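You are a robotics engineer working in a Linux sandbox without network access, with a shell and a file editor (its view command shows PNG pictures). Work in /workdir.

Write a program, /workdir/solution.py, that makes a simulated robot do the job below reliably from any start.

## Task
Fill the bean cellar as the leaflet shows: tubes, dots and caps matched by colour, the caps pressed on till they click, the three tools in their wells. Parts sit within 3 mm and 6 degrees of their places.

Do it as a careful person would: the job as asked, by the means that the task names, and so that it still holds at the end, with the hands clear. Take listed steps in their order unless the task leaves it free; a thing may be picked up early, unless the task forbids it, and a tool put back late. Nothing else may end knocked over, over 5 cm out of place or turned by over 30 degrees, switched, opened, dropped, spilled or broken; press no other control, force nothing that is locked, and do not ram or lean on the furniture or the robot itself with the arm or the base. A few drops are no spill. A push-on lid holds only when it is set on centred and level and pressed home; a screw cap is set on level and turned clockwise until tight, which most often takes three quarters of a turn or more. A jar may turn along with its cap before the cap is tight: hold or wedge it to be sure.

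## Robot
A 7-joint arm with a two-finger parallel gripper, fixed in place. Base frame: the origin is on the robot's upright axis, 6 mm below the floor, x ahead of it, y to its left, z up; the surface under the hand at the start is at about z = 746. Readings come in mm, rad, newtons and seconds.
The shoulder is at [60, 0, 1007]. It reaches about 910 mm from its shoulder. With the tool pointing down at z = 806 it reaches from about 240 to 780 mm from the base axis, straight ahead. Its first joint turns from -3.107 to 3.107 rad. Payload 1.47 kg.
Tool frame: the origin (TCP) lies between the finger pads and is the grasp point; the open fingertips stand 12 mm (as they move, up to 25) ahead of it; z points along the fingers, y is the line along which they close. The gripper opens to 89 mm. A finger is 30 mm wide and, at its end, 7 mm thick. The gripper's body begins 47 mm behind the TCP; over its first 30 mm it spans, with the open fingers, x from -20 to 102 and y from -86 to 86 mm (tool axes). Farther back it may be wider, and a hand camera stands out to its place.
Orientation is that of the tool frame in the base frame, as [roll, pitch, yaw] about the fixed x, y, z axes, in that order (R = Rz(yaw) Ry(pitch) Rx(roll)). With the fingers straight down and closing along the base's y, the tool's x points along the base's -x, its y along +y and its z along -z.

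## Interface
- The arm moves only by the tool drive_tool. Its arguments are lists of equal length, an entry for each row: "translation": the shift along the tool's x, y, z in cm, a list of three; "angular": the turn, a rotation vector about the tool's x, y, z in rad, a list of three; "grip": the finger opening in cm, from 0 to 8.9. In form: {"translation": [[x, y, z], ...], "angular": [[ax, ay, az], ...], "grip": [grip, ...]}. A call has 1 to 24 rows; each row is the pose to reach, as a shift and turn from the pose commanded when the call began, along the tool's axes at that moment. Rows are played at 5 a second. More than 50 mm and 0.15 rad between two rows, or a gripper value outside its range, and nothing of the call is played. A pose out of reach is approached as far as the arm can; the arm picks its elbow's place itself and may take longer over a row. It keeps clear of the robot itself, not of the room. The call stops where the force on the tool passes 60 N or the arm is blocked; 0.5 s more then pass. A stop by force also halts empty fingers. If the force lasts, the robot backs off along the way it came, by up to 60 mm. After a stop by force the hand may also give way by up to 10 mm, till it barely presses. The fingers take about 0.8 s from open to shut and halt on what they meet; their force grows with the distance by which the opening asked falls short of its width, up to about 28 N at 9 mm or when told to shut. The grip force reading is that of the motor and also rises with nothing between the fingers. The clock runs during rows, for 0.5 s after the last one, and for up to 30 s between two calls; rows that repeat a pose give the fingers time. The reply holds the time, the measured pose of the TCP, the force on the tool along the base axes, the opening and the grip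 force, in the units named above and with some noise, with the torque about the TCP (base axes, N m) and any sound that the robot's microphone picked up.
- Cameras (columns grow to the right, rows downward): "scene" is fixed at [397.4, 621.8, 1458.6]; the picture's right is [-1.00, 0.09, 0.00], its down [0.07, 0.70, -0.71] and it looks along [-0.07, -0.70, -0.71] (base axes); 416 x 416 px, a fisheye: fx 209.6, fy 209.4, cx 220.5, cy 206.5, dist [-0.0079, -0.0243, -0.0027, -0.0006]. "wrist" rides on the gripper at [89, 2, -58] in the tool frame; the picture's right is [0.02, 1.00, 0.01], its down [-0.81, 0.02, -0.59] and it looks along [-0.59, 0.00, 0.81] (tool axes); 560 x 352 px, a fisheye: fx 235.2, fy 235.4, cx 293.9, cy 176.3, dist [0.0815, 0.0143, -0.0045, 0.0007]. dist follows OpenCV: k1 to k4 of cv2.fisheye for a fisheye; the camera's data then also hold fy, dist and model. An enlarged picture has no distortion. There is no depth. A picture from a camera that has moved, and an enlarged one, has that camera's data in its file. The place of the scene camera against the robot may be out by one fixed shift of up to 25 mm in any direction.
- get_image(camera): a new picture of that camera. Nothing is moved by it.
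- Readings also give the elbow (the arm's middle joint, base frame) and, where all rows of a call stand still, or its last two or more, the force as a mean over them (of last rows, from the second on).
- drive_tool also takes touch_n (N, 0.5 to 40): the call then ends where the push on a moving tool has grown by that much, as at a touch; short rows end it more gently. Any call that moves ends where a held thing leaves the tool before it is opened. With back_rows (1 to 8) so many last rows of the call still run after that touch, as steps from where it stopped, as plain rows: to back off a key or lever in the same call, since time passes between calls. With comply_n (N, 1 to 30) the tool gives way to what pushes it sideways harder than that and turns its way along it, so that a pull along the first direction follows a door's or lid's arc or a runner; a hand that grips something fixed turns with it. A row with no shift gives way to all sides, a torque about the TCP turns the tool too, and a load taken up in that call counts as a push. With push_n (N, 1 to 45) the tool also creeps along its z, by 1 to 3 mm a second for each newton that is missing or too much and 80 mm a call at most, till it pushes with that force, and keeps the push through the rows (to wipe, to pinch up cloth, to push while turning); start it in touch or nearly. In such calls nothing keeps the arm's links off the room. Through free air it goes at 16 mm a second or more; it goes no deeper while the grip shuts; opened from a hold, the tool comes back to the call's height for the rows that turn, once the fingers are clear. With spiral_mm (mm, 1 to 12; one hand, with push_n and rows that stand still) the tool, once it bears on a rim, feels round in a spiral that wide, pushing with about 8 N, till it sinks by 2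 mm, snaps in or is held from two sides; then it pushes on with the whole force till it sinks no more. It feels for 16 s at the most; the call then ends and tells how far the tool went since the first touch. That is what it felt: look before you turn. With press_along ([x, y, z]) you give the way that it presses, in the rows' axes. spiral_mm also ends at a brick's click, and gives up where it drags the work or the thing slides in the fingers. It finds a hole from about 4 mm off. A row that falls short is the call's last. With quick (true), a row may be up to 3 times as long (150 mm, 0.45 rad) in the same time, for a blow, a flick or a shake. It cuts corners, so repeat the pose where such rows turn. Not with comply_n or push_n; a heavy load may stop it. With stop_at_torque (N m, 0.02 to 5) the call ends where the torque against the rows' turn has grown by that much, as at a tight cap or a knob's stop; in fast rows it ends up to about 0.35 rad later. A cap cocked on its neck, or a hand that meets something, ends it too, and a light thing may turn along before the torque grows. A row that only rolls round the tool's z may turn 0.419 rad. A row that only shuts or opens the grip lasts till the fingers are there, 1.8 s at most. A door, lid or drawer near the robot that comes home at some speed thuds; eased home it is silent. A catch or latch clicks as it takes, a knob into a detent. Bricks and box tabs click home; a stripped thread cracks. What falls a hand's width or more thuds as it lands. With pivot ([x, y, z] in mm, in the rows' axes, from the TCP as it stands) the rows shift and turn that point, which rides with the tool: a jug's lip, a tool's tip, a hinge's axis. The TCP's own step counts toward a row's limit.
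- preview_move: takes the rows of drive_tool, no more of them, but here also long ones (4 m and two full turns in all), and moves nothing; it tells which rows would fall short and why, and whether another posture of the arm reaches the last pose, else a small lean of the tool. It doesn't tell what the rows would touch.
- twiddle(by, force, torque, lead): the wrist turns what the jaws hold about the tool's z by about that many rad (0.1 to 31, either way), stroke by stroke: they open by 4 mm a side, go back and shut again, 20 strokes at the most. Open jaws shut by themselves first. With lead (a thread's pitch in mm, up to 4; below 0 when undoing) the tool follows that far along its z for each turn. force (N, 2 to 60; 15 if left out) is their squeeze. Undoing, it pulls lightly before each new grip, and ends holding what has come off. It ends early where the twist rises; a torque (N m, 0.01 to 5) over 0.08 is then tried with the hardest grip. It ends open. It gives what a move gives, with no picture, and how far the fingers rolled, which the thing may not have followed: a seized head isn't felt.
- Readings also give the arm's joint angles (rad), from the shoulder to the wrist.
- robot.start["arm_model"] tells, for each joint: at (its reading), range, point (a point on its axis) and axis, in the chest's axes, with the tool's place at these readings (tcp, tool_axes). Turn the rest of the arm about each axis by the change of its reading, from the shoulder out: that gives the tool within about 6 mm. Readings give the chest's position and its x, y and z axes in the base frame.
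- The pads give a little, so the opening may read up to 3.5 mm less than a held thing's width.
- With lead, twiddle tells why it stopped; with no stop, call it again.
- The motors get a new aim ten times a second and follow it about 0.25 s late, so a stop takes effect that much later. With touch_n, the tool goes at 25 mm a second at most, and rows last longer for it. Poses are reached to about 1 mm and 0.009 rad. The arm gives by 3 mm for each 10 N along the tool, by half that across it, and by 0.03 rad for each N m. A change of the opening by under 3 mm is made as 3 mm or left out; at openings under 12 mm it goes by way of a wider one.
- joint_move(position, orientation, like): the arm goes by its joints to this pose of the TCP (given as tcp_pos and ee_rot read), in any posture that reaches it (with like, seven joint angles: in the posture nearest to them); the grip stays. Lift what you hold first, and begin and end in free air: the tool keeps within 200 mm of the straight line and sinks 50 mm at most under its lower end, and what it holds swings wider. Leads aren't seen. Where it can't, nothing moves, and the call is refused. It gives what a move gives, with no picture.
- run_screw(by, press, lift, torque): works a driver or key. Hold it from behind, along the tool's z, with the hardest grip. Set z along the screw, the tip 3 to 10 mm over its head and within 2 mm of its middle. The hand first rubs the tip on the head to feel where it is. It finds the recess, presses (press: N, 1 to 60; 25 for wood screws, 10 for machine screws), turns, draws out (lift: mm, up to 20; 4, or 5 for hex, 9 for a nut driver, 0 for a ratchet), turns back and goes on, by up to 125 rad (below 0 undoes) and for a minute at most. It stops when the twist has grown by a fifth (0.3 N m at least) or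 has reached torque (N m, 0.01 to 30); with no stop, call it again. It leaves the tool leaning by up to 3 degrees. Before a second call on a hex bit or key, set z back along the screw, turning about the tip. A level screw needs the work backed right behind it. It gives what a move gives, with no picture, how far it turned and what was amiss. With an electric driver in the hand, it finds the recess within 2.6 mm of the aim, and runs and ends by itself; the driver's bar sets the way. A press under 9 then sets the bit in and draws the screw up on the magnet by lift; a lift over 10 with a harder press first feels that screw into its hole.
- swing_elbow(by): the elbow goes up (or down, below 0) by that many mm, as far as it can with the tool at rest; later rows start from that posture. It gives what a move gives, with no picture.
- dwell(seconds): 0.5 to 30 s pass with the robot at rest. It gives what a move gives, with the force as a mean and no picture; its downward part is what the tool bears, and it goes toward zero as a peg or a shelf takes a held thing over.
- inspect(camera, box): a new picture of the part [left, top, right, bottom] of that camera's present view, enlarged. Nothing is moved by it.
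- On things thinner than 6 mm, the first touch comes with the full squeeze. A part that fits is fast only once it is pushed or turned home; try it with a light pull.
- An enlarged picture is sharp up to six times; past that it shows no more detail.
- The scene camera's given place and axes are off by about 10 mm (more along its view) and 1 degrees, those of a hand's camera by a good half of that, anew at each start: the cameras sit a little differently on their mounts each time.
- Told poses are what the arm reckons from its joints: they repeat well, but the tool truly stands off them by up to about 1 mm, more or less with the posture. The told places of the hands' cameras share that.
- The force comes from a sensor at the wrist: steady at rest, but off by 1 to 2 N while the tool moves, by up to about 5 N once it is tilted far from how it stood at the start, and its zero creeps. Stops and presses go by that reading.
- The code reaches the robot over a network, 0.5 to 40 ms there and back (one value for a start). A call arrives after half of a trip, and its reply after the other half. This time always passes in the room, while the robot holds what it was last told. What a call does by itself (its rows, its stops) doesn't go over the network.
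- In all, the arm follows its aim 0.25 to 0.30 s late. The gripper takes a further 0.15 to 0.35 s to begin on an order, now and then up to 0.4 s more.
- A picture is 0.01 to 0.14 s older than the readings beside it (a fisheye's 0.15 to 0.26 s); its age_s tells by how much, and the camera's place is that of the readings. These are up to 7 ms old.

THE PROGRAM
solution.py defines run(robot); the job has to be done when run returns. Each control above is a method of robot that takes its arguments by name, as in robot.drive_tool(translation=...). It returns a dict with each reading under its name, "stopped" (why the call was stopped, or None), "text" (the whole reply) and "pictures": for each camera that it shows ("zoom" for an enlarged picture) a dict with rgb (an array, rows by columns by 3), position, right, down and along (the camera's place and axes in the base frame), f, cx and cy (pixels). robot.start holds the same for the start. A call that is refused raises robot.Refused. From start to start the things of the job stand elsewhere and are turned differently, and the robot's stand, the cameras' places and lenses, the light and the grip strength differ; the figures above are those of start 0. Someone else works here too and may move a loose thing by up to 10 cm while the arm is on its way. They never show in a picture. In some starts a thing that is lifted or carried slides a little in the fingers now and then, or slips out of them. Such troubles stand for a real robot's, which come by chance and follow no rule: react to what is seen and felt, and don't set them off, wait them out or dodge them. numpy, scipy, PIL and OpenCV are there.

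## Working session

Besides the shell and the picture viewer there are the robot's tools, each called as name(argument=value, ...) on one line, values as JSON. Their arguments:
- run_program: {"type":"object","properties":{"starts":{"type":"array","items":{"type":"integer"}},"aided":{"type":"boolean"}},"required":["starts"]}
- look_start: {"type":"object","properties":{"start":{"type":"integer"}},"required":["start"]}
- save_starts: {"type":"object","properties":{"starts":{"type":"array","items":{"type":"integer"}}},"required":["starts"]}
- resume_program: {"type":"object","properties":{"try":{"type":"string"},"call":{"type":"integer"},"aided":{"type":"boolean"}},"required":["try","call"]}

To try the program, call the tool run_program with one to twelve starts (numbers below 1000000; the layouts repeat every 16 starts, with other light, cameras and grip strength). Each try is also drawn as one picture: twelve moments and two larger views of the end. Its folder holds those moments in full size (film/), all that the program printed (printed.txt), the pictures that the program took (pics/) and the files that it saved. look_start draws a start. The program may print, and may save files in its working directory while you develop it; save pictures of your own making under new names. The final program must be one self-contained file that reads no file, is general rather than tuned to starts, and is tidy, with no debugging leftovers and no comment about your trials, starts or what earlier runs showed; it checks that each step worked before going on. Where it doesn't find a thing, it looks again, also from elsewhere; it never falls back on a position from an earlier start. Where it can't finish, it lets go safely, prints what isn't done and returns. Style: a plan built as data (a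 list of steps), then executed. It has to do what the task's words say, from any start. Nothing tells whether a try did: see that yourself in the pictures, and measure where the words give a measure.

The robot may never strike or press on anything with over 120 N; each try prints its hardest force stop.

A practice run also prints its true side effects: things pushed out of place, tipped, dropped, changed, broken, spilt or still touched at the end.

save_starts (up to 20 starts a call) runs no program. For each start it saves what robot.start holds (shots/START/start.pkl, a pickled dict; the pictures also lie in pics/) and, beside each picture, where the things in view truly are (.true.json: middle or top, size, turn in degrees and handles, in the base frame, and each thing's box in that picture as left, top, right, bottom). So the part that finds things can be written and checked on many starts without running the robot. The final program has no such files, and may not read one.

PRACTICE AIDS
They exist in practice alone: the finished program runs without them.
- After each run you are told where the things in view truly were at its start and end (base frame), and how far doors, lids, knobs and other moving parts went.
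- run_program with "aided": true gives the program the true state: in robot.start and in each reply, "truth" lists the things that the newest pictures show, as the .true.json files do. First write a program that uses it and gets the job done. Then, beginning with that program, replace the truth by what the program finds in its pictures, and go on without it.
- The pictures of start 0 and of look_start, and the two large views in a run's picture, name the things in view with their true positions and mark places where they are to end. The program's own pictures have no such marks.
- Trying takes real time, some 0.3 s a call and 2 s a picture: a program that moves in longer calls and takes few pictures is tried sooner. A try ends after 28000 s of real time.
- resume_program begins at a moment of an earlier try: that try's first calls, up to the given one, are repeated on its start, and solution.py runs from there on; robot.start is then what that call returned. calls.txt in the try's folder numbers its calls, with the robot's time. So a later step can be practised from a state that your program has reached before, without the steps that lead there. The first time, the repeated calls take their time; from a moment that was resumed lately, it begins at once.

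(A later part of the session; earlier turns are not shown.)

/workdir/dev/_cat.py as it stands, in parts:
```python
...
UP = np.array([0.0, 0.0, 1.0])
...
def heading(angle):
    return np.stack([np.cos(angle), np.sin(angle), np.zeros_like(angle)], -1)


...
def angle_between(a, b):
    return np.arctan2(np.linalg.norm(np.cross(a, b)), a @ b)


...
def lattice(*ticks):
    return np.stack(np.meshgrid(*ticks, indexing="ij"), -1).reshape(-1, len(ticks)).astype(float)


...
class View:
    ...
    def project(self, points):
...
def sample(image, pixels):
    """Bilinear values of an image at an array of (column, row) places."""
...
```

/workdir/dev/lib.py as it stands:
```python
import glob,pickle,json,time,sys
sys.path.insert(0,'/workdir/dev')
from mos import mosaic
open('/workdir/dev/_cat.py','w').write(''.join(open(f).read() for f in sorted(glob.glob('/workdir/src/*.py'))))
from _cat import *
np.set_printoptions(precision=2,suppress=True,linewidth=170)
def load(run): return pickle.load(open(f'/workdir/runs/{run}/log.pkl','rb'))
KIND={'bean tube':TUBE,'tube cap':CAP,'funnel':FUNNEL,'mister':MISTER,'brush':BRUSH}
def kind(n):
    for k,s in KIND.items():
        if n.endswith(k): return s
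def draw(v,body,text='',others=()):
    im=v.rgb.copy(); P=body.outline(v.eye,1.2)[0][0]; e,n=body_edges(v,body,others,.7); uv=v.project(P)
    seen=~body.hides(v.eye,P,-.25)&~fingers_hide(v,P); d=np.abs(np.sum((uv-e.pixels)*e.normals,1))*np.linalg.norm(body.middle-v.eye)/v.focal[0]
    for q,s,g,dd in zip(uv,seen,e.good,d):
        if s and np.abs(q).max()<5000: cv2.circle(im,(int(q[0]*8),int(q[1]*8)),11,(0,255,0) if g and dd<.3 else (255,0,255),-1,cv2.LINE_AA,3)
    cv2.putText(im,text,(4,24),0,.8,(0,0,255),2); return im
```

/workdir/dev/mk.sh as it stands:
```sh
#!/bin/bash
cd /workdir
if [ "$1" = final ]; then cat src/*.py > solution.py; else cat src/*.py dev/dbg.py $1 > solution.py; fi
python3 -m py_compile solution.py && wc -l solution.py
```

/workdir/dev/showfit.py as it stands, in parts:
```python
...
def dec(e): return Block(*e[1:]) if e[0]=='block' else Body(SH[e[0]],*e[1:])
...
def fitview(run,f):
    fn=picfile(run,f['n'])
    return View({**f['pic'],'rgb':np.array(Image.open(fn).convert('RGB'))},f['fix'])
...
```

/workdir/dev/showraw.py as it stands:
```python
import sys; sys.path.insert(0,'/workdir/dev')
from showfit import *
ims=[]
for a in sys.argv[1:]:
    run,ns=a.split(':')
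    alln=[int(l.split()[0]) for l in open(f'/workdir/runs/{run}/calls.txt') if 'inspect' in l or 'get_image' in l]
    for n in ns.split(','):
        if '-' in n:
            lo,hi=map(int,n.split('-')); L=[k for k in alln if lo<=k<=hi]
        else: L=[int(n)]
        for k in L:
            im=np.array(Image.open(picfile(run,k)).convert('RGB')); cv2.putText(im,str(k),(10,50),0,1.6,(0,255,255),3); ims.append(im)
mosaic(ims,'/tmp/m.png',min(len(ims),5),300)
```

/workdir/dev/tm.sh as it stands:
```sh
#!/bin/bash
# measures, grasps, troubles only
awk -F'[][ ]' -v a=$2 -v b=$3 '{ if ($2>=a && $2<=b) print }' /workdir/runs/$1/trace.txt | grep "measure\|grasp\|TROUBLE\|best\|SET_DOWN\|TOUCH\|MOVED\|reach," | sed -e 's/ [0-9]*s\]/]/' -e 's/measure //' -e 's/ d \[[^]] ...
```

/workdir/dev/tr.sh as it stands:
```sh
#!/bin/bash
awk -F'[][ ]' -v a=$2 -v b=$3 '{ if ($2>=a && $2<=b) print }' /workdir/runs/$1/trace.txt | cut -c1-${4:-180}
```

View /tmp/m.png

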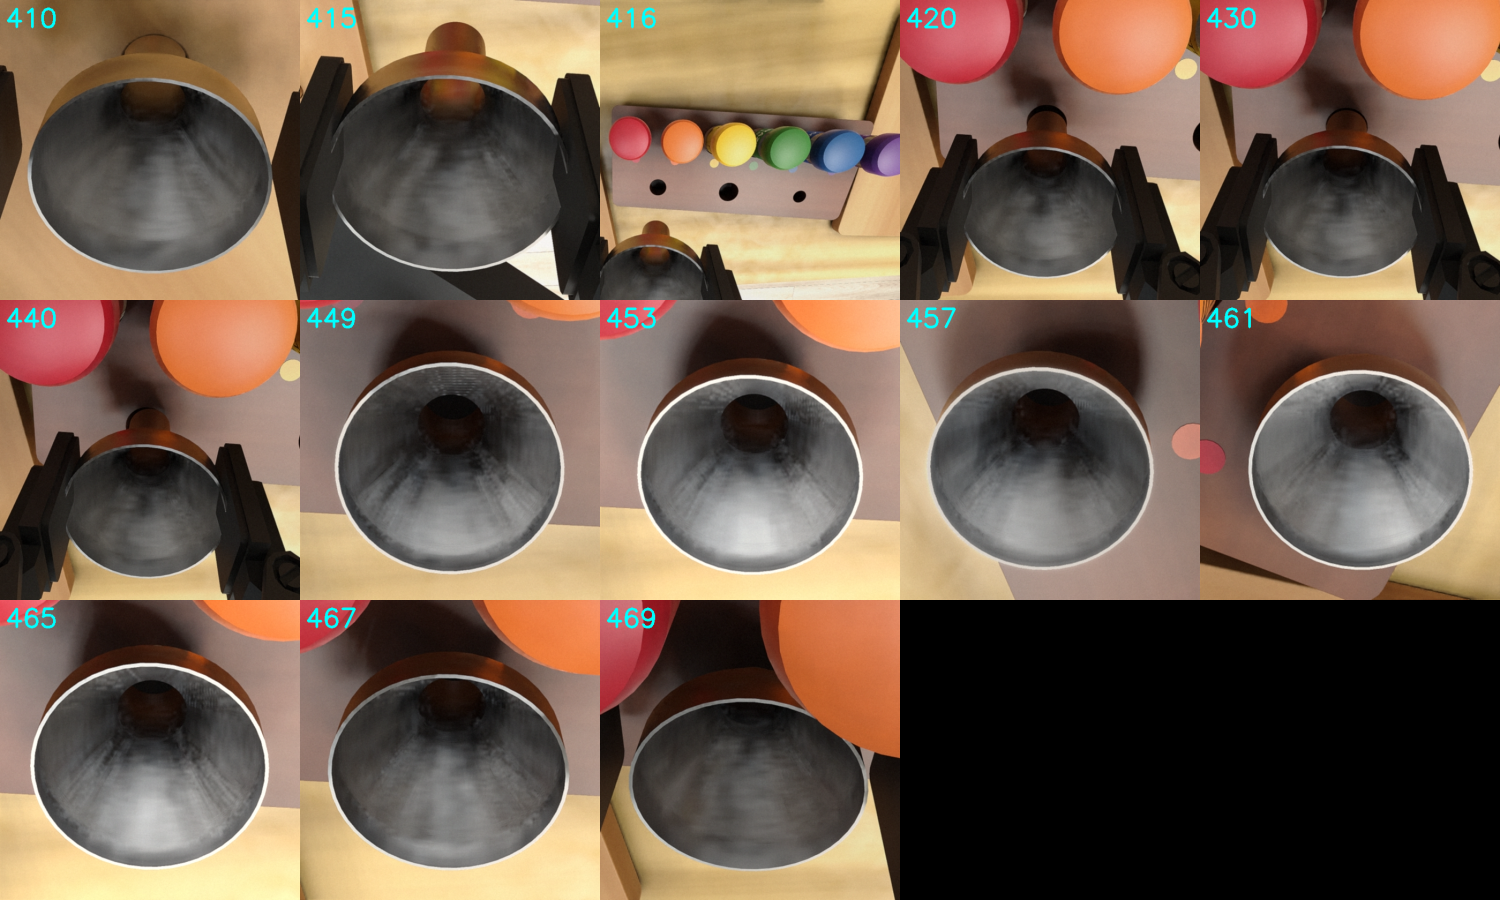

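```bash
cd /workdir && dev/tm.sh 015_start0 350 440 130 | head -50; python3 - <<'E'
import pickle,glob,collections
for r in sorted(glob.glob('/workdir/runs/0*/fits.pkl')):
    try: F=pickle.load(open(r,'rb'))
    except Exception as e: continue
    c=collections.defaultdict(set)
    for f in F:
        if f['guess'][0] in('cap','funnel') and f['where']!='line_up' and f['where']!='carry':
            nm=f['step'].replace(' cap',' tube cap') if 'cap' in f['step'] else 'bean funnel'
            t=f['truth'].get(nm)
            if t and t['tilt']>20: c[(nm,int(round(t['tilt'],-1)))].add(f['n'])
    if c: print(r.split('/')[3],{k:(len(v),min(v)) for k,v in c.items()})
E
```

```text
[350] reach_for cap 0.97 mid [300.3 582.9 770.1] /0 T[299 583 772]/0
[352] reach_for cap 0.93 mid [300.3 582.6 770.2] /0 T[299 583 772]/0
[357] MOVED blue tube cap [401.0, 500.0, 772.0] [405.0, 502.0, 772.0] 0
[357] TROUBLE go it slipped out of the fingers
[367] best [('0.68', [388, 470, 772], 170), ('0.56', [385, 474, 767], 11), ('0.36', [391, 463, 759], 74)] next 0.26
[371] confirm cap 0.81 mid [386.8 467.2 767. ] /177 T[387 470 772]/180
[371] confirm cap 0.75 mid [386.8 468.6 768.5] /5 T[387 470 772]/180
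[371] confirm cap 0.83 mid [386.2 467.6 768.8] /0 T[387 470 772]/180
[375] confirm cap 0.76 mid [390.8 465.1 760.4] /0 T[387 470 772]/180
[375] confirm cap 0.85 mid [387.5 469.8 770.1] /178 T[387 470 772]/180
[375] TROUBLE choose_grasp there is no good way to take it
[375] grasp [-179. 21. 55.] az 55 open 50 room 7.6
[380] reach_for cap 0.69 mid [387. 467.7 768.1] /178 T[387 470 772]/180
[382] reach_for cap 0.75 mid [386.5 468.2 769.3] /178 T[387 470 772]/180
[384] reach_for cap 0.52 mid [387.6 469. 770.5] /179 T[387 470 772]/180
[386] SET_DOWN
[391] d 24 t2 [386.2 467.8 790.5] F [0 0 0] w 36.4 row 12: TOUCH T[386 471 772]/180
[394] set_down cap 0.71 mid [386.5 468. 767.8] /178 T[386 471 772]/180
[394] set_down cap 0.72 mid [387. 468.8 769.3] /1 T[386 471 772]/180
[394] TROUBLE hover held like this, there is no room for the hand at its place
[394] grasp [-180. -17. 72.] az 55 open 50 room 6.9
[398] reach_for cap 0.84 mid [386.5 469. 768.4] /0 T[386 471 772]/180
[400] reach_for cap 0.82 mid [386.3 466.6 765.1] /0 T[386 471 772]/180
[402] reach_for cap 0.89 mid [386. 466.5 765.7] /0 T[386 471 772]/180
[407] gauge_held cap 0.81 mid [507.1 345.1 949.5] /0 T[510 345 955]/180
[409] verify tube 0.89 mid [509.9 344.5 802.1] /0 T[509 345 803]/0
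[414] gauge_held cap 0.83 mid [510.1 344.5 864. ] /0 T[513 344 870]/180
[414] line_up tube 0.92 mid [510.5 344.3 804.1] /0 T[513 344 870]/180
[416] d 13 t5 [512.1 344.7 877.4] F [0 0 0] w 35.6 row 13: TOUCH T[513 345 857]/180
[419] d 13 t5 [510.8 343.8 877.2] F [0 0 0] w 35.6 row 13: TOUCH T[512 345 857]/180
[422] d 13 t5 [511.2 345. 877.1] F [0 0 0] w 35.6 row 13: TOUCH T[512 345 857]/180
[424] gauge_held cap 0.86 mid [509.2 344.6 852.7] /0 T[512 344 859]/180
[424] line_up tube 0.94 mid [511.1 344.4 804.7] /0 T[512 344 859]/180
[426] d 13 t5 [511.4 343.1 877.1] F [0 0 0] w 35.6 row 13: TOUCH T[513 344 857]/180
[429] d 13 t5 [512.2 344.3 877.1] F [0 0 1] w 35.6 row 13: TOUCH T[514 345 857]/179
[432] d 13 t5 [512.1 343.3 877.3] F [0 0 0] w 35.6 row 13: TOUCH T[513 344 857]/180
[434] gauge_held cap 0.86 mid [510. 343.1 852.8] /1 T[513 343 859]/180
[434] line_up tube 0.96 mid [510.9 344.3 804.6] /0 T[513 343 859]/180
[436] d 13 t5 [512.6 343.4 877.3] F [0 0 0] w 35.6 row 13: TOUCH T[514 344 857]/179
[440] d 9 t8 [513.1 345.3 877. ] F [0 0 1] w 35.6 row 5: TOUCH T[514 346 857]/180
[440] TROUBLE place it stuck on the way in
[440] SET_DOWNTraceback (most recent call last):
  File "<stdin>", line 7, in <module>
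KeyError: 'where'
```

```bash
cd /workdir && python3 dev/showfit.py 015_start0:371r,375r,380r,384r,371,375,380,384,398r,400r,402r,407r,348r,350r,352r,402
```

```text
(no output)
```

View /tmp/m.png

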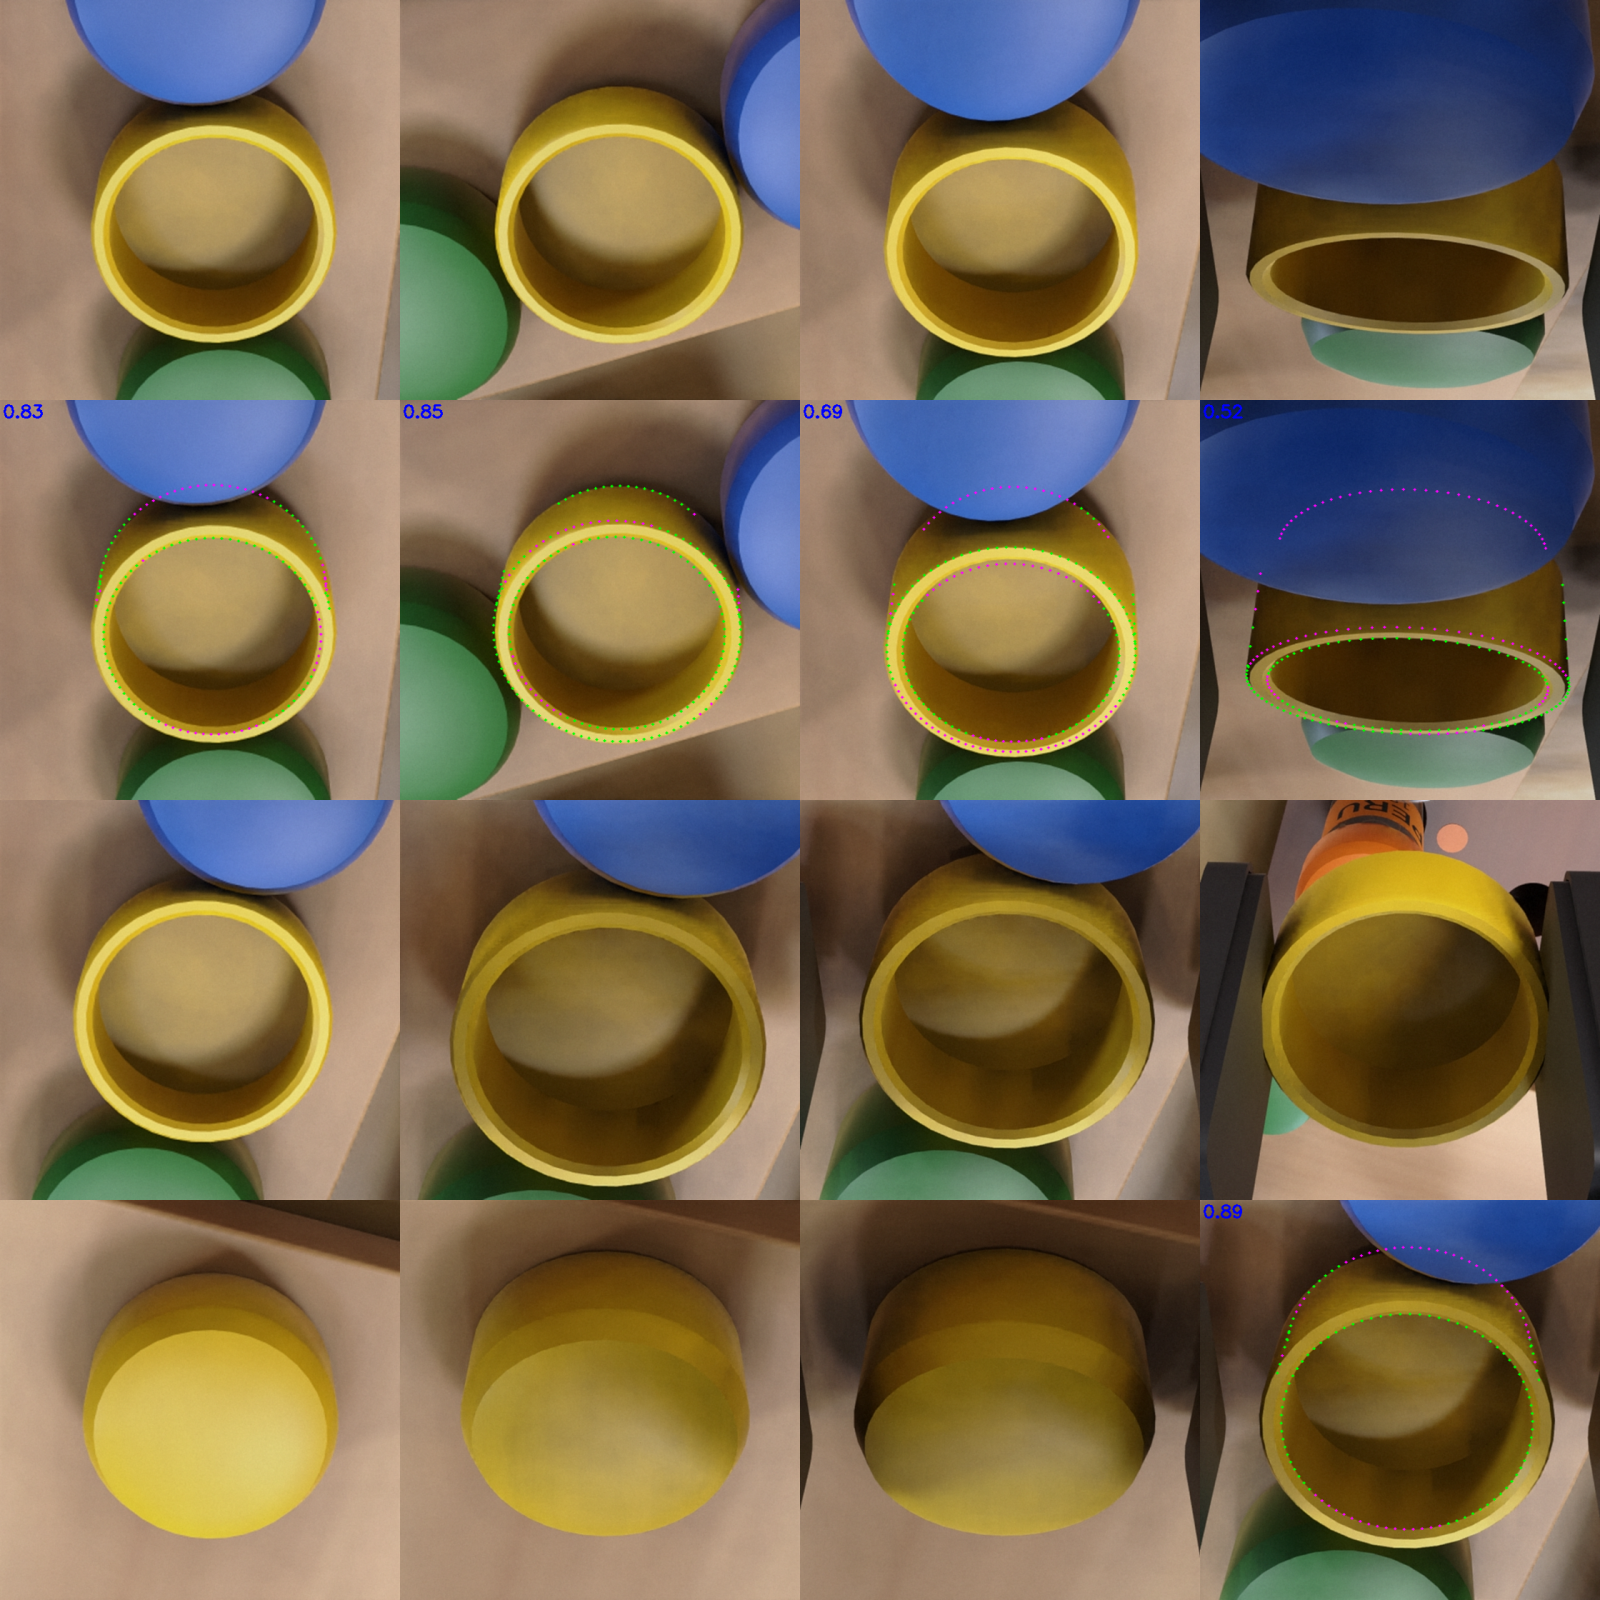

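```bash
cd /workdir && python3 - <<'E'
import pickle,glob,collections
for r in sorted(glob.glob('/workdir/runs/0*/fits.pkl')):
    try: F=pickle.load(open(r,'rb'))
    except Exception as e: continue
    c=collections.defaultdict(set)
    for f in F:
        if 'where' not in f: continue
        if f['guess'][0] in('cap','funnel') and f['where'] not in('line_up','carry','gauge_held'):
            nm=f['step'].replace(' cap',' tube cap') if 'cap' in f['step'] else 'bean funnel'
            t=f['truth'].get(nm)
            if t and t['tilt']>20: c[(nm.split()[0]+nm[-3:],int(t['tilt']))].add(f['n'])
    if c: print(r.split('/')[3],' '.join('%s/%d:%dx@%d'%(*k,len(v),min(v)) for k,v in c.items()))
E
for r in runs/0{0,1}*; do case $r in *015_*) continue;; esac; if grep -q "slipped" $r/printed.txt 2>/dev/null; then echo $r $(grep -c DROP $r/printed.txt) $(grep slipped $r/printed.txt | cut -d: -f1); fi; done
```

```text
015_start0 yellowcap/180:21x@371
015_start17 yellowcap/180:14x@422 redcap/180:7x@458
015_start35 beannel/67:8x@683 beannel/73:4x@722
015_start37 bluecap/180:3x@473 purplecap/180:3x@588 purplecap/153:6x@602
015_start39 purplecap/90:9x@621 beannel/67:6x@699
015_start40 greencap/180:14x@380 beannel/67:5x@512
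015_start41 bluecap/180:14x@446 beannel/180:28x@567
runs/009_start6 0 raise Trouble("it slipped out of the fingers") <run_path>.Trouble done 12 missed taps 17 real 894 202
runs/013_start53 0 purple cap
runs/014_start17 0 brush
runs/014_start28 0 red tube
runs/016_start107 0 green cap
```

```bash
cd /workdir && for r in runs/015_*; do grep -n "SET_DOWN" $r/trace.txt | head -20 | while IFS=: read n rest; do echo "$r $(sed -n "$n,$((n+12))p" $r/trace.txt | grep -o "^\[[0-9]*\|T\[.*" | tr '\n' ' ' | sed 's/  */ /g' | cut -c1-170)"; done; done | cut -c10- | grep -v "/180 .*/180 .*/180" | head -20
```

```text
start0 [161 [162 T[600 51 961]/90 [163 T[425 351 961]/91 [164 T[170 546 961]/90 [165 T[169 547 844]/90 [166 T[170 547 783]/93 [167 T[169 547 763]/93 [168 T[169 546 761]/90 [169 
start0 [618 [619 T[515 343 959]/178 [620 T[302 590 960]/178 [621 T[302 590 843]/178 [622 T[301 591 785]/178 [623 T[302 591 772]/178 [624 T[302 591 772]/180 [625 T[302 591 772]/1
start18 [123 [124 T[294 305 949]/90 [125 T[273 434 949]/91 [126 T[252 490 949]/91 [127 T[253 490 830]/91 [128 T[253 490 771]/91 [129 T[253 490 764]/91 [130 T[253 488 763]/90 [131
start35 [334 [335 T[638 -24 959]/90 [336 T[547 132 958]/90 [337 T[547 133 838]/90 [338 T[547 133 783]/90 [339 T[548 133 776]/90 [340 T[546 132 777]/90 [341 T[546 132 777]/90 [342
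start35 [383 [384 T[534 -24 958]/90 [385 T[548 134 959]/90 [386 T[547 133 842]/90 [387 T[547 133 783]/90 [388 T[547 133 777]/90 [389 T[548 133 777]/90 [390 T[548 133 777]/90 [391
start35 [714 [715 T[ 597 -423 948]/67 [716 T[ 379 -417 956]/81 [717 T[ 379 -418 836]/81 [718 T[ 379 -418 786]/81 [719 T[ 379 -418 783]/81 [720 [720 T[ 379 -419 779]/73 [721 T[ 37
start37 [156 [157 T[371 589 793]/0 [158 T[371 589 793]/0 [159 T[371 589 793]/0 [160 T[371 589 793]/0 [161 T[371 589 793]/0 [162 T[371 589 793]/0 [163 T[371 589 793]/0 [163 [164 T
start37 [202 [203 T[521 517 955]/90 [204 T[310 549 958]/89 [205 T[309 550 841]/89 [206 T[308 550 782]/89 [207 T[309 550 775]/90 [208 T[307 552 774]/90 [209 T[307 552 774]/90 [210
start37 [220 [221 T[307 553 957]/90 [222 T[309 550 957]/90 [223 T[309 550 957]/90 [224 T[309 549 840]/90 [225 T[309 549 782]/90 [226 T[309 549 774]/90 [227 T[309 549 774]/90 [228
start37 [594 [595 T[726 107 955]/180 [596 T[381 431 960]/92 [597 T[381 432 843]/92 [598 T[382 433 784]/92 [599 T[382 433 776]/92 [600 [600 T[381 439 766]/153 [601 T[381 439 766]/
start37 [685 [686 T[534 416 952]/90 [687 T[232 480 952]/90 [688 T[232 481 836]/90 [689 T[232 482 777]/90 [690 T[232 483 770]/90 [691 T[232 482 770]/90 [692 T[232 482 770]/90 [693
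start39 [337 [338 T[278 627 956]/90 [339 T[200 600 956]/90 [340 T[189 635 956]/90 [341 T[189 635 839]/90 [342 T[189 635 779]/90 [343 T[189 636 771]/90 [344 [344 T[190 640 763]/81
start39 [376 [377 T[675 72 789]/0 [378 T[675 72 789]/0 [379 T[675 72 789]/0 [380 T[675 72 789]/0 [381 T[675 72 789]/0 [382 T[675 72 789]/0 [383 T[675 72 789]/0 [383 [384 T[675 72
start4 [207 [208 T[516 551 958]/90 [209 T[390 547 959]/90 [210 T[389 547 839]/90 [211 T[389 546 784]/90 [212 T[389 547 775]/90 [213 T[391 549 775]/90 [214 T[391 549 775]/90 [215
start41 [509 [510 T[294 413 946]/179 [511 T[ 81 477 952]/92 [512 T[ 82 478 953]/92 [513 T[ 81 478 836]/92 [514 T[ 81 478 776]/92 [515 T[ 81 478 769]/92 [516 [516 T[ 91 446 760]/1
```

```bash
cd /workdir && cat > dev/geo5.py <<'E'
from showfit import *
from scipy.optimize import minimize
for run,nm,ns in (('015_start0','yellow',(371,375,380,398,400)),('015_start17','yellow',(422,426)),('015_start17','red',(458,462)),('015_start37','blue',(473,477)),('015_start40','green',(380,384)),('015_start41','blue',(446,450))):
    F=pickle.load(open(f'/workdir/runs/{run}/fits.pkl','rb'))
    for n in ns:
        fs=[f for f in F if f['n']==n]
        if not fs: continue
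        f=fs[0]; v=fitview(run,f); t=f['truth'][nm+' tube cap']; blk=dec(f['others'][-1]); s=blk.scale
        lv=blk.table_z+s*np.array([0,16,40]); lv=lv[np.argmin(abs(lv+9*s-t['centre'][2]))]
        rs=np.arange(13,20,.05); ring=heading(np.arange(120)*np.pi/60); im=np.sqrt(v.rgb.astype(np.float32))
        def prof(x,sig=3):
            P=np.array([x[0],x[1],lv+18*s])+s*rs[:,None,None]*ring
            return np.sqrt(np.linalg.norm(ndimage.gaussian_filter1d(sample(im,v.project(P)),sig,axis=0,order=1),axis=2)).mean(1)
        c=np.array(t['centre'][:2])
        x=max((c+d for d in lattice(np.arange(-2.5,2.6,.5),np.arange(-2.5,2.6,.5))),key=lambda x:(prof(x,4)**4).sum())
        x=minimize(lambda d:-(prof(x+d)**4).sum(),[0,0],method='Nelder-Mead',options=dict(initial_simplex=[[0,0],[.2,0],[0,.2]])).x+x
        p=prof(x,2); pk=[i for i in range(1,len(p)-1) if p[i]>p[i-1] and p[i]>p[i+1] and p[i]>.5*p.max()]
        print(run,n,'s%.3f'%s,'lv',round(lv+9*s,1),t['centre'],t.get('size'),x-c,'el %.0f'%np.degrees(angle_between(v.eye-t['centre'],UP)),[(round(rs[i],2),round(float(p[i]),2)) for i in pk])
E
cd dev && python3 geo5.py | sed 's/np.float64//g'
```

```text
015_start0 371 s1.010 lv 771.0 [387.0, 470.0, 772.0] [36.0, 36.0, 18.0] [ 0.58 -0.76] el 26 [((16.15), 0.75), ((17.6), 0.96)]
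015_start0 375 s1.010 lv 771.0 [387.0, 470.0, 772.0] [36.0, 36.0, 18.0] [ 0.58 -0.16] el 26 [((14.95), 0.49), ((15.25), 0.42), ((16.1), 0.76), ((17.5), 0.77)]
015_start0 380 s1.010 lv 771.0 [387.0, 470.0, 772.0] [36.0, 36.0, 18.0] [ 0.87 -0.94] el 36 [((16.15), 0.7), ((17.55), 1.03)]
015_start0 398 s1.010 lv 771.0 [386.0, 471.0, 772.0] [36.0, 36.0, 18.0] [ 1.23 -0.48] el 18 [((15.1), 0.53), ((16.1), 0.78), ((17.55), 0.86)]
015_start0 400 s1.010 lv 771.0 [386.0, 471.0, 772.0] [36.0, 36.0, 18.0] [ 1.63 -0.32] el 28 [((15.15), 0.78), ((16.45), 0.45), ((17.9), 0.78)]
015_start17 422 s0.998 lv 749.2 [423.0, 454.0, 750.0] [36.0, 36.0, 18.0] [-1. -1.] el 39 [((13.15), 0.0), ((13.5), 0.0), ((13.75), 0.0), ((14.0), 0.0), ((14.15), 0.0), ((14.3), 0.0), ((14.55), 0.0), ((14.85), 0.0), ((15.05), 0.0), ((15.35), 0.0), ((15.45), 0.0), ((15.65), 0.0), ((15.8), 0.0), ((16.05), 0.0), ((16.25), 0.0), ((16.45), 0.0), ((16.7), 0.0), ((16.95), 0.0), ((17.05), 0.0), ((17.25), 0.0), ((17.45), 0.0), ((17.65), 0.0), ((17.8), 0.0), ((18.0), 0.0), ((18.2), 0.0), ((18.3), 0.0), ((18.55), 0.0), ((18.9), 0.0), ((19.25), 0.0), ((19.55), 0.0), ((19.85), 0.0)]
015_start17 458 s0.998 lv 765.2 [307.0, 563.0, 766.0] [36.0, 36.0, 18.0] [ 0.64 -0.04] el 30 [((15.25), 0.74), ((15.85), 0.4), ((17.95), 0.61)]
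015_start17 462 s0.998 lv 765.2 [307.0, 563.0, 765.0] [36.0, 36.0, 18.0] [ 1.62 -1.4 ] el 57 [((15.0), 0.75), ((17.75), 0.42)]
015_start37 473 s1.046 lv 752.4 [692.0, 429.0, 751.0] [38.0, 38.0, 19.0] [-1.52 -0.24] el 22 [((15.05), 0.54), ((16.1), 0.59), ((17.5), 0.71)]
015_start37 477 s1.046 lv 752.4 [692.0, 429.0, 751.0] [38.0, 38.0, 19.0] [-1.51 -0.74] el 22 [((14.95), 0.51), ((16.0), 0.56), ((17.35), 0.7)]
015_start40 380 s0.931 lv 751.5 [473.0, -404.0, 752.0] [34.0, 34.0, 17.0] [-0.45  0.14] el 18 [((15.15), 0.58), ((16.15), 0.94), ((17.5), 0.97), ((17.85), 0.6)]
015_start40 384 s0.931 lv 751.5 [473.0, -404.0, 752.0] [34.0, 34.0, 17.0] [-0.25 -0.08] el 18 [((15.2), 0.63), ((16.15), 0.96), ((17.5), 0.83), ((17.9), 0.58)]
015_start41 446 s1.033 lv 743.2 [293.0, 414.0, 744.0] [37.0, 37.0, 19.0] [ 0.54 -0.52] el 19 [((15.2), 0.53), ((16.15), 0.82), ((17.55), 0.87)]
```

```bash
cd /workdir && dev/tm.sh 015_start41 555 640 130 | head -30; python3 dev/showfit.py 015_start41:567,571,576,578 015_start39:621,625,699,703 2>&1 | tail -1
```

```text
[555] TROUBLE go it slipped out of the fingers
[563] best [('0.35', [208, 191, 770], 67), ('0.30', [272, 230, 797], 69), ('0.29', [266, 221, 767], 69)] next 0.27
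[567] confirm funnel 0.69 mid [206.9 190.1 773.4] /71 T[169 430 782]/180
[567] confirm funnel 0.27 mid [202.7 191.4 761.5] /109 T[169 430 782]/180
[571] confirm funnel 0.27 mid [201.2 188.7 763.2] /71 T[169 430 782]/180
[571] confirm funnel 0.10 mid [204.5 188.5 767.7] /110 T[169 430 782]/180
[575] confirm funnel 0.71 mid [208.3 183. 763.7] /64 T[169 430 782]/180
[575] confirm funnel 0.22 mid [209.2 194.5 766. ] /116 T[169 430 782]/180
[575] TROUBLE choose_grasp there is no good way to take it
[575] grasp [180. -17. 180.] az 46 open 66 room 85.4
[581] reach_for funnel 0.18 mid [200.6 180.9 756. ] /59 T[169 430 782]/180
[581] TROUBLE reach_for it is no longer where it was
[589] best [('0.40', [229, 198, 769], 70), ('0.39', [216, 273, 785], 70), ('0.31', [211, 203, 767], 9)] next 0.30
[592] confirm funnel 0.67 mid [231.8 198.5 778. ] /70 T[169 430 782]/180
[592] confirm funnel 0.22 mid [228.3 197.1 768.2] /110 T[169 430 782]/180
[596] confirm funnel 0.17 mid [235.3 197.1 778.4] /78 T[169 430 782]/180
[596] confirm funnel 0.13 mid [231.6 201.1 764.2] /99 T[169 430 782]/180
[600] confirm funnel 0.22 mid [227.5 187.8 782.8] /69 T[169 430 782]/180
[600] confirm funnel 0.04 mid [233. 194.2 772.7] /110 T[169 430 782]/180
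[604] confirm funnel 0.67 mid [216. 274.1 779.3] /65 T[169 430 782]/180
[604] confirm funnel 0.19 mid [217.8 276.1 785.3] /115 T[169 430 782]/180
[608] confirm funnel 0.42 mid [208. 264.4 779.2] /75 T[169 430 782]/180
[608] confirm funnel 0.00 mid [215.6 271.6 774.3] /108 T[169 430 782]/180
[608] grasp [180. 0. 50.] az 60 open 66 room 67.1
[613] reach_for funnel 0.07 mid [205.4 262.9 777.8] /76 T[169 430 782]/180
[613] TROUBLE reach_for it is no longer where it was
[621] best [('0.37', [133, 276, 802], 76), ('0.33', [119, 265, 771], 75), ('0.29', [158, 278, 803], 81)] next 0.26
[625] confirm funnel 0.67 mid [130.2 279.9 803.3] /64 T[169 430 782]/180
[625] confirm funnel 0.23 mid [132. 270.8 800.7] /101 T[169 430 782]/180
[629] confirm funnel 0.30 mid [133.2 284.6 805. ] /74 T[169 430 782]/180
IndexError: list index out of range
```

```bash
cd /workdir && python3 dev/showraw.py 015_start41:556-576,592,604 015_start17:422,462 015_start39:621,699 2>&1 | tail -1
```

```text
(no output)
```

View /tmp/m.png

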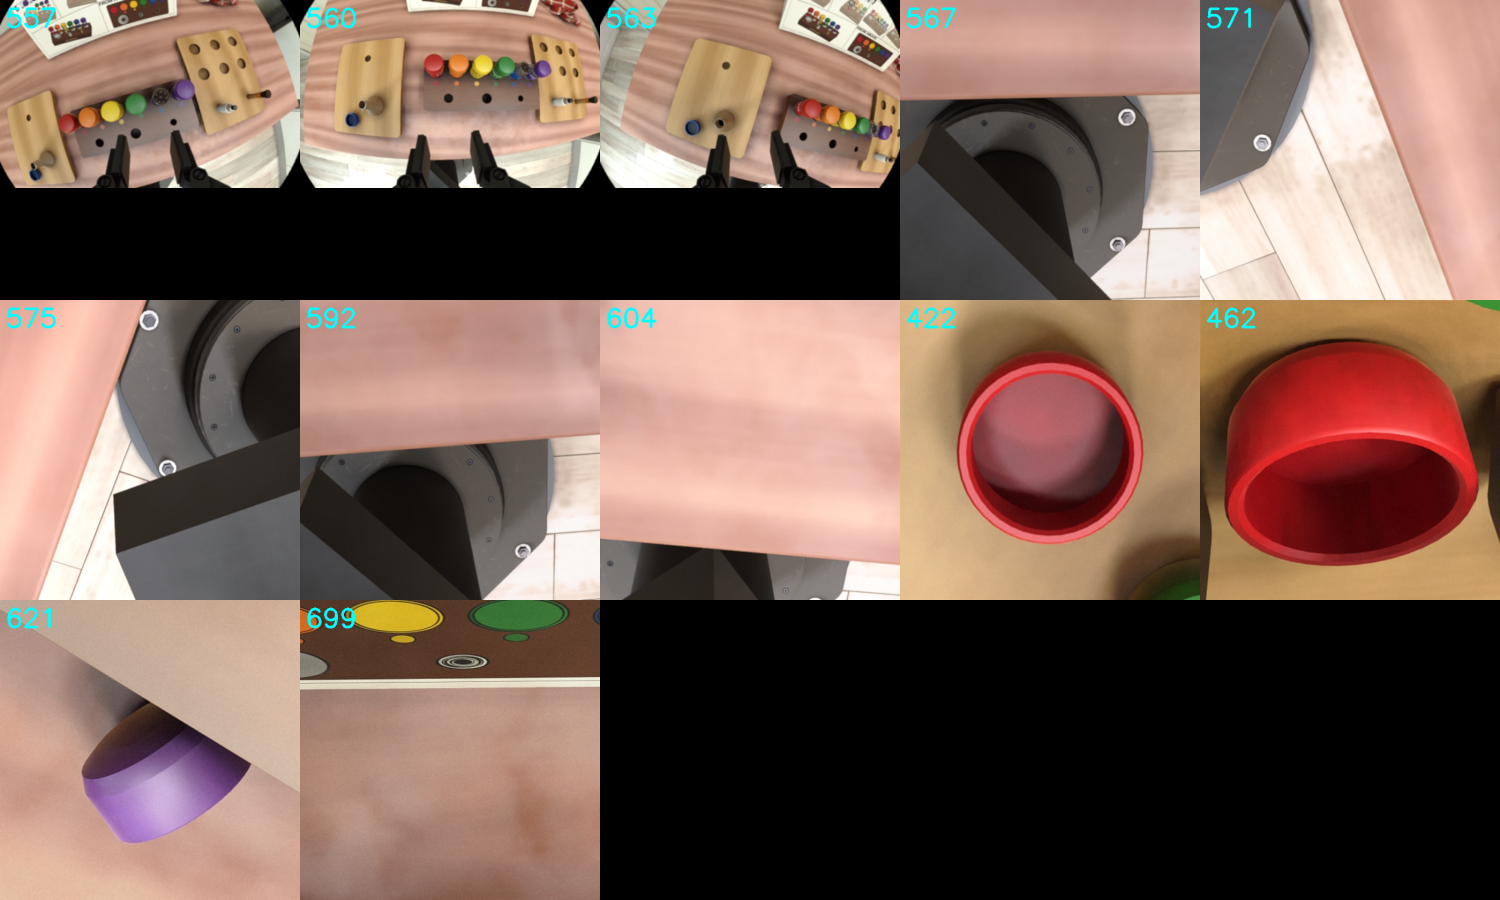

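```bash
cd /workdir && cp -r src dev/src_v1 && dev/mk.sh
```

```text
1818 solution.py
```

run_program(starts=[111], aided=true)

```text
start 111: the program ran to its end; ended at 954 s after 534 calls; force stops 0; side effects: none; picture: runs/017_start111/film.png
truly, at the start (base frame, mm): bean cellar block middle [494.0, 203.0, 758.0], turned -53.0 degrees; red bean tube middle [278.0, 487.0, 788.0], turned 25.0 degrees; orange bean tube middle [328.0, 339.0, 788.0], turned -84.0 degrees; yellow bean tube middle [227.0, 433.0, 788.0], turned 59.0 degrees; green bean tube middle [485.0, 373.0, 783.0], turned -102.0 degrees; blue bean tube middle [278.0, 386.0, 788.0], turned -56.0 degrees; purple bean tube middle [328.0, 441.0, 788.0], turned 6.0 degrees; bean funnel middle [762.0, 57.0, 773.0], turned 141.0 degrees; bean mister middle [182.0, 466.0, 776.0], turned -26.0 degrees; grinder brush middle [248.0, 276.0, 786.0], turned 61.0 degrees; red tube cap middle [652.0, -15.0, 763.0], turned -107.0 degrees; orange tube cap middle [614.0, -50.0, 763.0], turned 29.0 degrees; yellow tube cap middle [578.0, 14.0, 763.0], turned 18.0 degrees; green tube cap middle [740.0, -45.0, 763.0], turned 175.0 degrees; blue tube cap middle [666.0, -131.0, 763.0], turned 43.0 degrees; purple tube cap middle [648.0, 38.0, 763.0], turned 60.0 degrees
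truly, at the end (base frame, mm): bean cellar block middle [494.0, 203.0, 758.0], turned -53.0 degrees; green bean tube middle [532.0, 201.0, 796.0], turned 178.0 degrees; blue bean tube middle [561.0, 164.0, 796.0], turned -155.0 degrees; purple bean tube middle [589.0, 125.0, 796.0], turned -92.0 degrees; bean funnel middle [762.0, 57.0, 773.0], turned 141.0 degrees; bean mister middle [182.0, 466.0, 776.0], turned -26.0 degrees; grinder brush middle [248.0, 276.0, 786.0], turned 61.0 degrees; red tube cap middle [447.0, 317.0, 839.0], turned -71.0 degrees; orange tube cap middle [475.0, 279.0, 839.0], turned 11.0 degrees; yellow tube cap middle [504.0, 240.0, 839.0], turned -9.0 degrees; green tube cap middle [532.0, 201.0, 839.0], turned 140.0 degrees; blue tube cap middle [742.0, -143.0, 746.0], turned 40.0 degrees; purple tube cap middle [589.0, 125.0, 839.0], turned 90.0 degrees; tube cap board middle [701.0, 6.0, 745.0], turned -50.0 degrees
blue cap: it slipped out of the fingers
blue cap: something was in the way
purple cap: it is no longer where it was
purple cap: something was in the way
blue cap: it has shifted
blue cap: something was in the way
purple cap: something was in the way
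blue cap: it has shifted
blue cap: it has shifted
blue cap: it has shifted
blue cap: something was in the way
blue cap: something was in the way
blue cap: something was in the way
Not done: blue cap, funnel, mister, brush
missed taps 1 snaps [18, 17, 17, 24, 21] real 1518 cpu 122 335:heard: thud ; 335:stopped in row 7: the held thing left the tool ; 425:out of reach, approached as far as the arm can: ro ; 426:out of reach, approached as far as the arm can: ro
```

```bash
cd /workdir && dev/tr.sh 017_start111 331 335 140; dev/tm.sh 017_start111 336 480 120 | grep -v "tube\|gauge" | head -70; python3 dev/showraw.py 017_start111:336-400 
```

```text
[331 566s] measure reach_for cap 0.94 d [-0.1  0.1  0.3] ax [-0.2  0.1] mid [ 665.7 -131.5  763. ] /0 T[ 666 -131  763]/0
[332 568s]    d 2 [ 666.  -131.8  780.2] F [0 0 1] w 38.1 T[ 666 -132  763]/0
[333 569s]    d 3 [ 666.1 -131.9  800.6] F [0 0 0] w 38.1 T[ 666 -132  783]/0
[334 571s]    d 6 [ 665.6 -130.9  965.2] F [0 0 0] w 38.1 T[ 665 -131  948]/0
[335 573s]    d 14 [625.5  46.6 966. ] F [0 0 1] w 25.9 heard: thud stopped in row 7: the held thing left the tool T[648  20 772]/40
[335 573s] TROUBLE go it slipped out of the fingers
[335 573s] PERFORM blue cap
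[335 573s] SEEK blue cap
[342] best [('0.47', [651, 18, 765], 29), ('0.36', [654, 14, 756], 150), ('0.25', [657, 8, 763], 77)] next 0.00
[345] confirm cap 0.99 mid [648.8 19.6 772.3] /40 T[648 20 772]/40
[345] confirm cap 0.55 mid [648.8 22.4 768.7] /149 T[648 20 772]/40
[349] confirm cap 0.92 mid [648.9 19.1 771.3] /40 T[648 20 772]/40
[349] confirm cap 0.59 mid [649.3 22.5 771.4] /145 T[648 20 772]/40
[349] grasp [180. 0. -90.] az 3 open 52 room 6.9
[354] reach_for cap 0.97 mid [648.7 20.1 772.4] /40 T[648 20 772]/40
[356] reach_for cap 0.89 mid [648.8 20.7 773.1] /43 T[648 20 772]/40
[358] reach_for cap 1.00 mid [648.8 19.9 772.8] /38 T[648 20 772]/40
[371] d 6 t5 [556.3 170.8 876.2] F [0 1 1] w 38.1 row 5: TOUCH T[562 162 866]/2
[371] TROUBLE carry something was in the way
[371] SET_DOWN
[375] d 13 t3 [ 656.5 -130.6 802. ] F [0 0 1] w 38.1 row 11: TOUCH T[ 656 -131 772]/28
[378] set_down cap 0.38 mid [ 662.4 -131.4 782.5] /0 T[ 660 -131 763]/0
[378] set_down cap 0.26 mid [ 663.5 -131.7 792.2] /178 T[ 660 -131 763]/0
[378] grasp [180. 0. 4.] az 4 open 52 room 15.9
[382] reach_for cap 0.00 mid [644.7 46. 757.8] /0 T[ 660 -131 763]/0
[382] TROUBLE reach_for it is no longer where it was
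[390] best [('0.44', [661, -130, 757], 23), ('0.40', [660, -130, 765], 172), ('0.23', [651, -113, 792], 26)] next 0.00
[394] confirm cap 0.56 mid [ 656.4 -129.5 756.1] /26 T[ 660 -131 763]/0
[394] confirm cap 0.46 mid [ 661.9 -132.1 760.4] /167 T[ 660 -131 763]/0
[398] confirm cap 0.70 mid [ 657.8 -134.3 756.3] /28 T[ 660 -131 763]/0
[398] confirm cap 0.54 mid [ 661.3 -133.4 758.2] /159 T[ 660 -131 763]/0
[398] grasp [180. 0. -87.] az -13 open 52 room 69.4
[403] reach_for cap 0.45 mid [ 658.9 -129.5 746.9] /18 T[ 660 -131 763]/0
[405] reach_for cap 0.49 mid [ 659.4 -125.3 752.3] /13 T[ 660 -131 763]/0
[406] d 9 t5 [ 659.4 -125.7 776. ] F [-1 0 2] w 51.4 row 8: TOUCH T[ 660 -131 763]/0
[406] TROUBLE reach_for something was in the way
[415] best [('0.60', [744, -142, 743], 170), ('0.60', [744, -143, 749], 5), ('0.31', [739, -146, 763], 122)] next 0.24
[418] confirm cap 0.76 mid [ 741.8 -143.2 746.8] /177 T[ 742 -143 746]/180
[418] confirm cap 0.81 mid [ 744.6 -143.8 741.1] /2 T[ 742 -143 746]/180
[418] confirm cap 0.80 mid [ 745.9 -144.4 738.5] /0 T[ 742 -143 746]/180
[422] confirm cap 0.85 mid [ 741.4 -142.1 750.2] /4 T[ 742 -143 746]/180
[422] confirm cap 0.83 mid [ 741. -142.2 745.8] /177 T[ 742 -143 746]/180
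[422] confirm cap 0.85 mid [ 743.6 -139.8 739.4] /0 T[ 742 -143 746]/180
[422] grasp [-177. -9. -12.] az -12 open 52 room 52.5
[425] d 15 [ 697.7 -177.2 966.3] F [0 0 1] w 51.4 out of reach, approached as far as the arm can: row 7 (row 7: the arm 
[426] d 3 [ 696.3 -178.4 976.2] F [0 0 1] w 51.4 out of reach, approached as far as the arm can: row 1 (row 1: the arm i
[430] reach_for cap 0.93 mid [ 741.7 -143.7 746.2] /1 T[ 742 -143 746]/180
[432] reach_for cap 0.91 mid [ 741.7 -143.5 747.1] /0 T[ 742 -143 746]/180
[434] reach_for cap 0.75 mid [ 737.1 -142.3 741.5] /0 T[ 742 -143 746]/180
[434] TROUBLE reach_for it has shifted
[434] grasp [-180. -6. 31.] az -12 open 52 room 24.8
[439] reach_for cap 0.79 mid [ 742.2 -144.2 746.2] /0 T[ 742 -143 746]/180
[441] reach_for cap 0.72 mid [ 740.1 -145.7 743.2] /0 T[ 742 -143 746]/180
[442] d 8 t5 [ 743.1 -144.2 777.2] F [-1 0 2] w 51.4 row 6: TOUCH T[ 742 -143 746]/180
[442] TROUBLE reach_for something was in the way
[442] grasp [167. 3. -12.] az -12 open 52 room 52.8
[446] reach_for cap 0.96 mid [ 660.3 -131. 762.6] /1 T[ 659 -131 763]/0
[448] reach_for cap 0.99 mid [ 659.8 -130.6 762.6] /0 T[ 659 -131 763]/0
[449] d 10 t5 [ 662.6 -125.5 782.9] F [-1 -1 2] w 51.4 row 10: TOUCH T[ 659 -131 763]/0
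[449] TROUBLE reach_for something was in the way
[449] grasp [180. -0. 31.] az -12 open 52 room 33.5
[454] reach_for cap 0.91 mid [ 659.8 -131.6 762.6] /0 T[ 659 -131 763]/0
[456] reach_for cap 0.94 mid [ 659.7 -131.4 762.7] /0 T[ 659 -131 763]/0
[458] reach_for cap 0.96 mid [ 659.6 -131.4 762.7] /0 T[ 659 -131 763]/0
[472] d 8 t8 [590.2 125.8 857.6] F [0 0 2] w 37.7 row 8: TOUCH T[590 125 840]/0
[475] verify cap 0.96 mid [589.1 125.2 839.7] /0 T[589 125 840]/0
[480] d 15 t4 [589.1 125. 873.9] F [0 0 1] w 0.0 row 13: TOUCH T[589 125 840]/0
```

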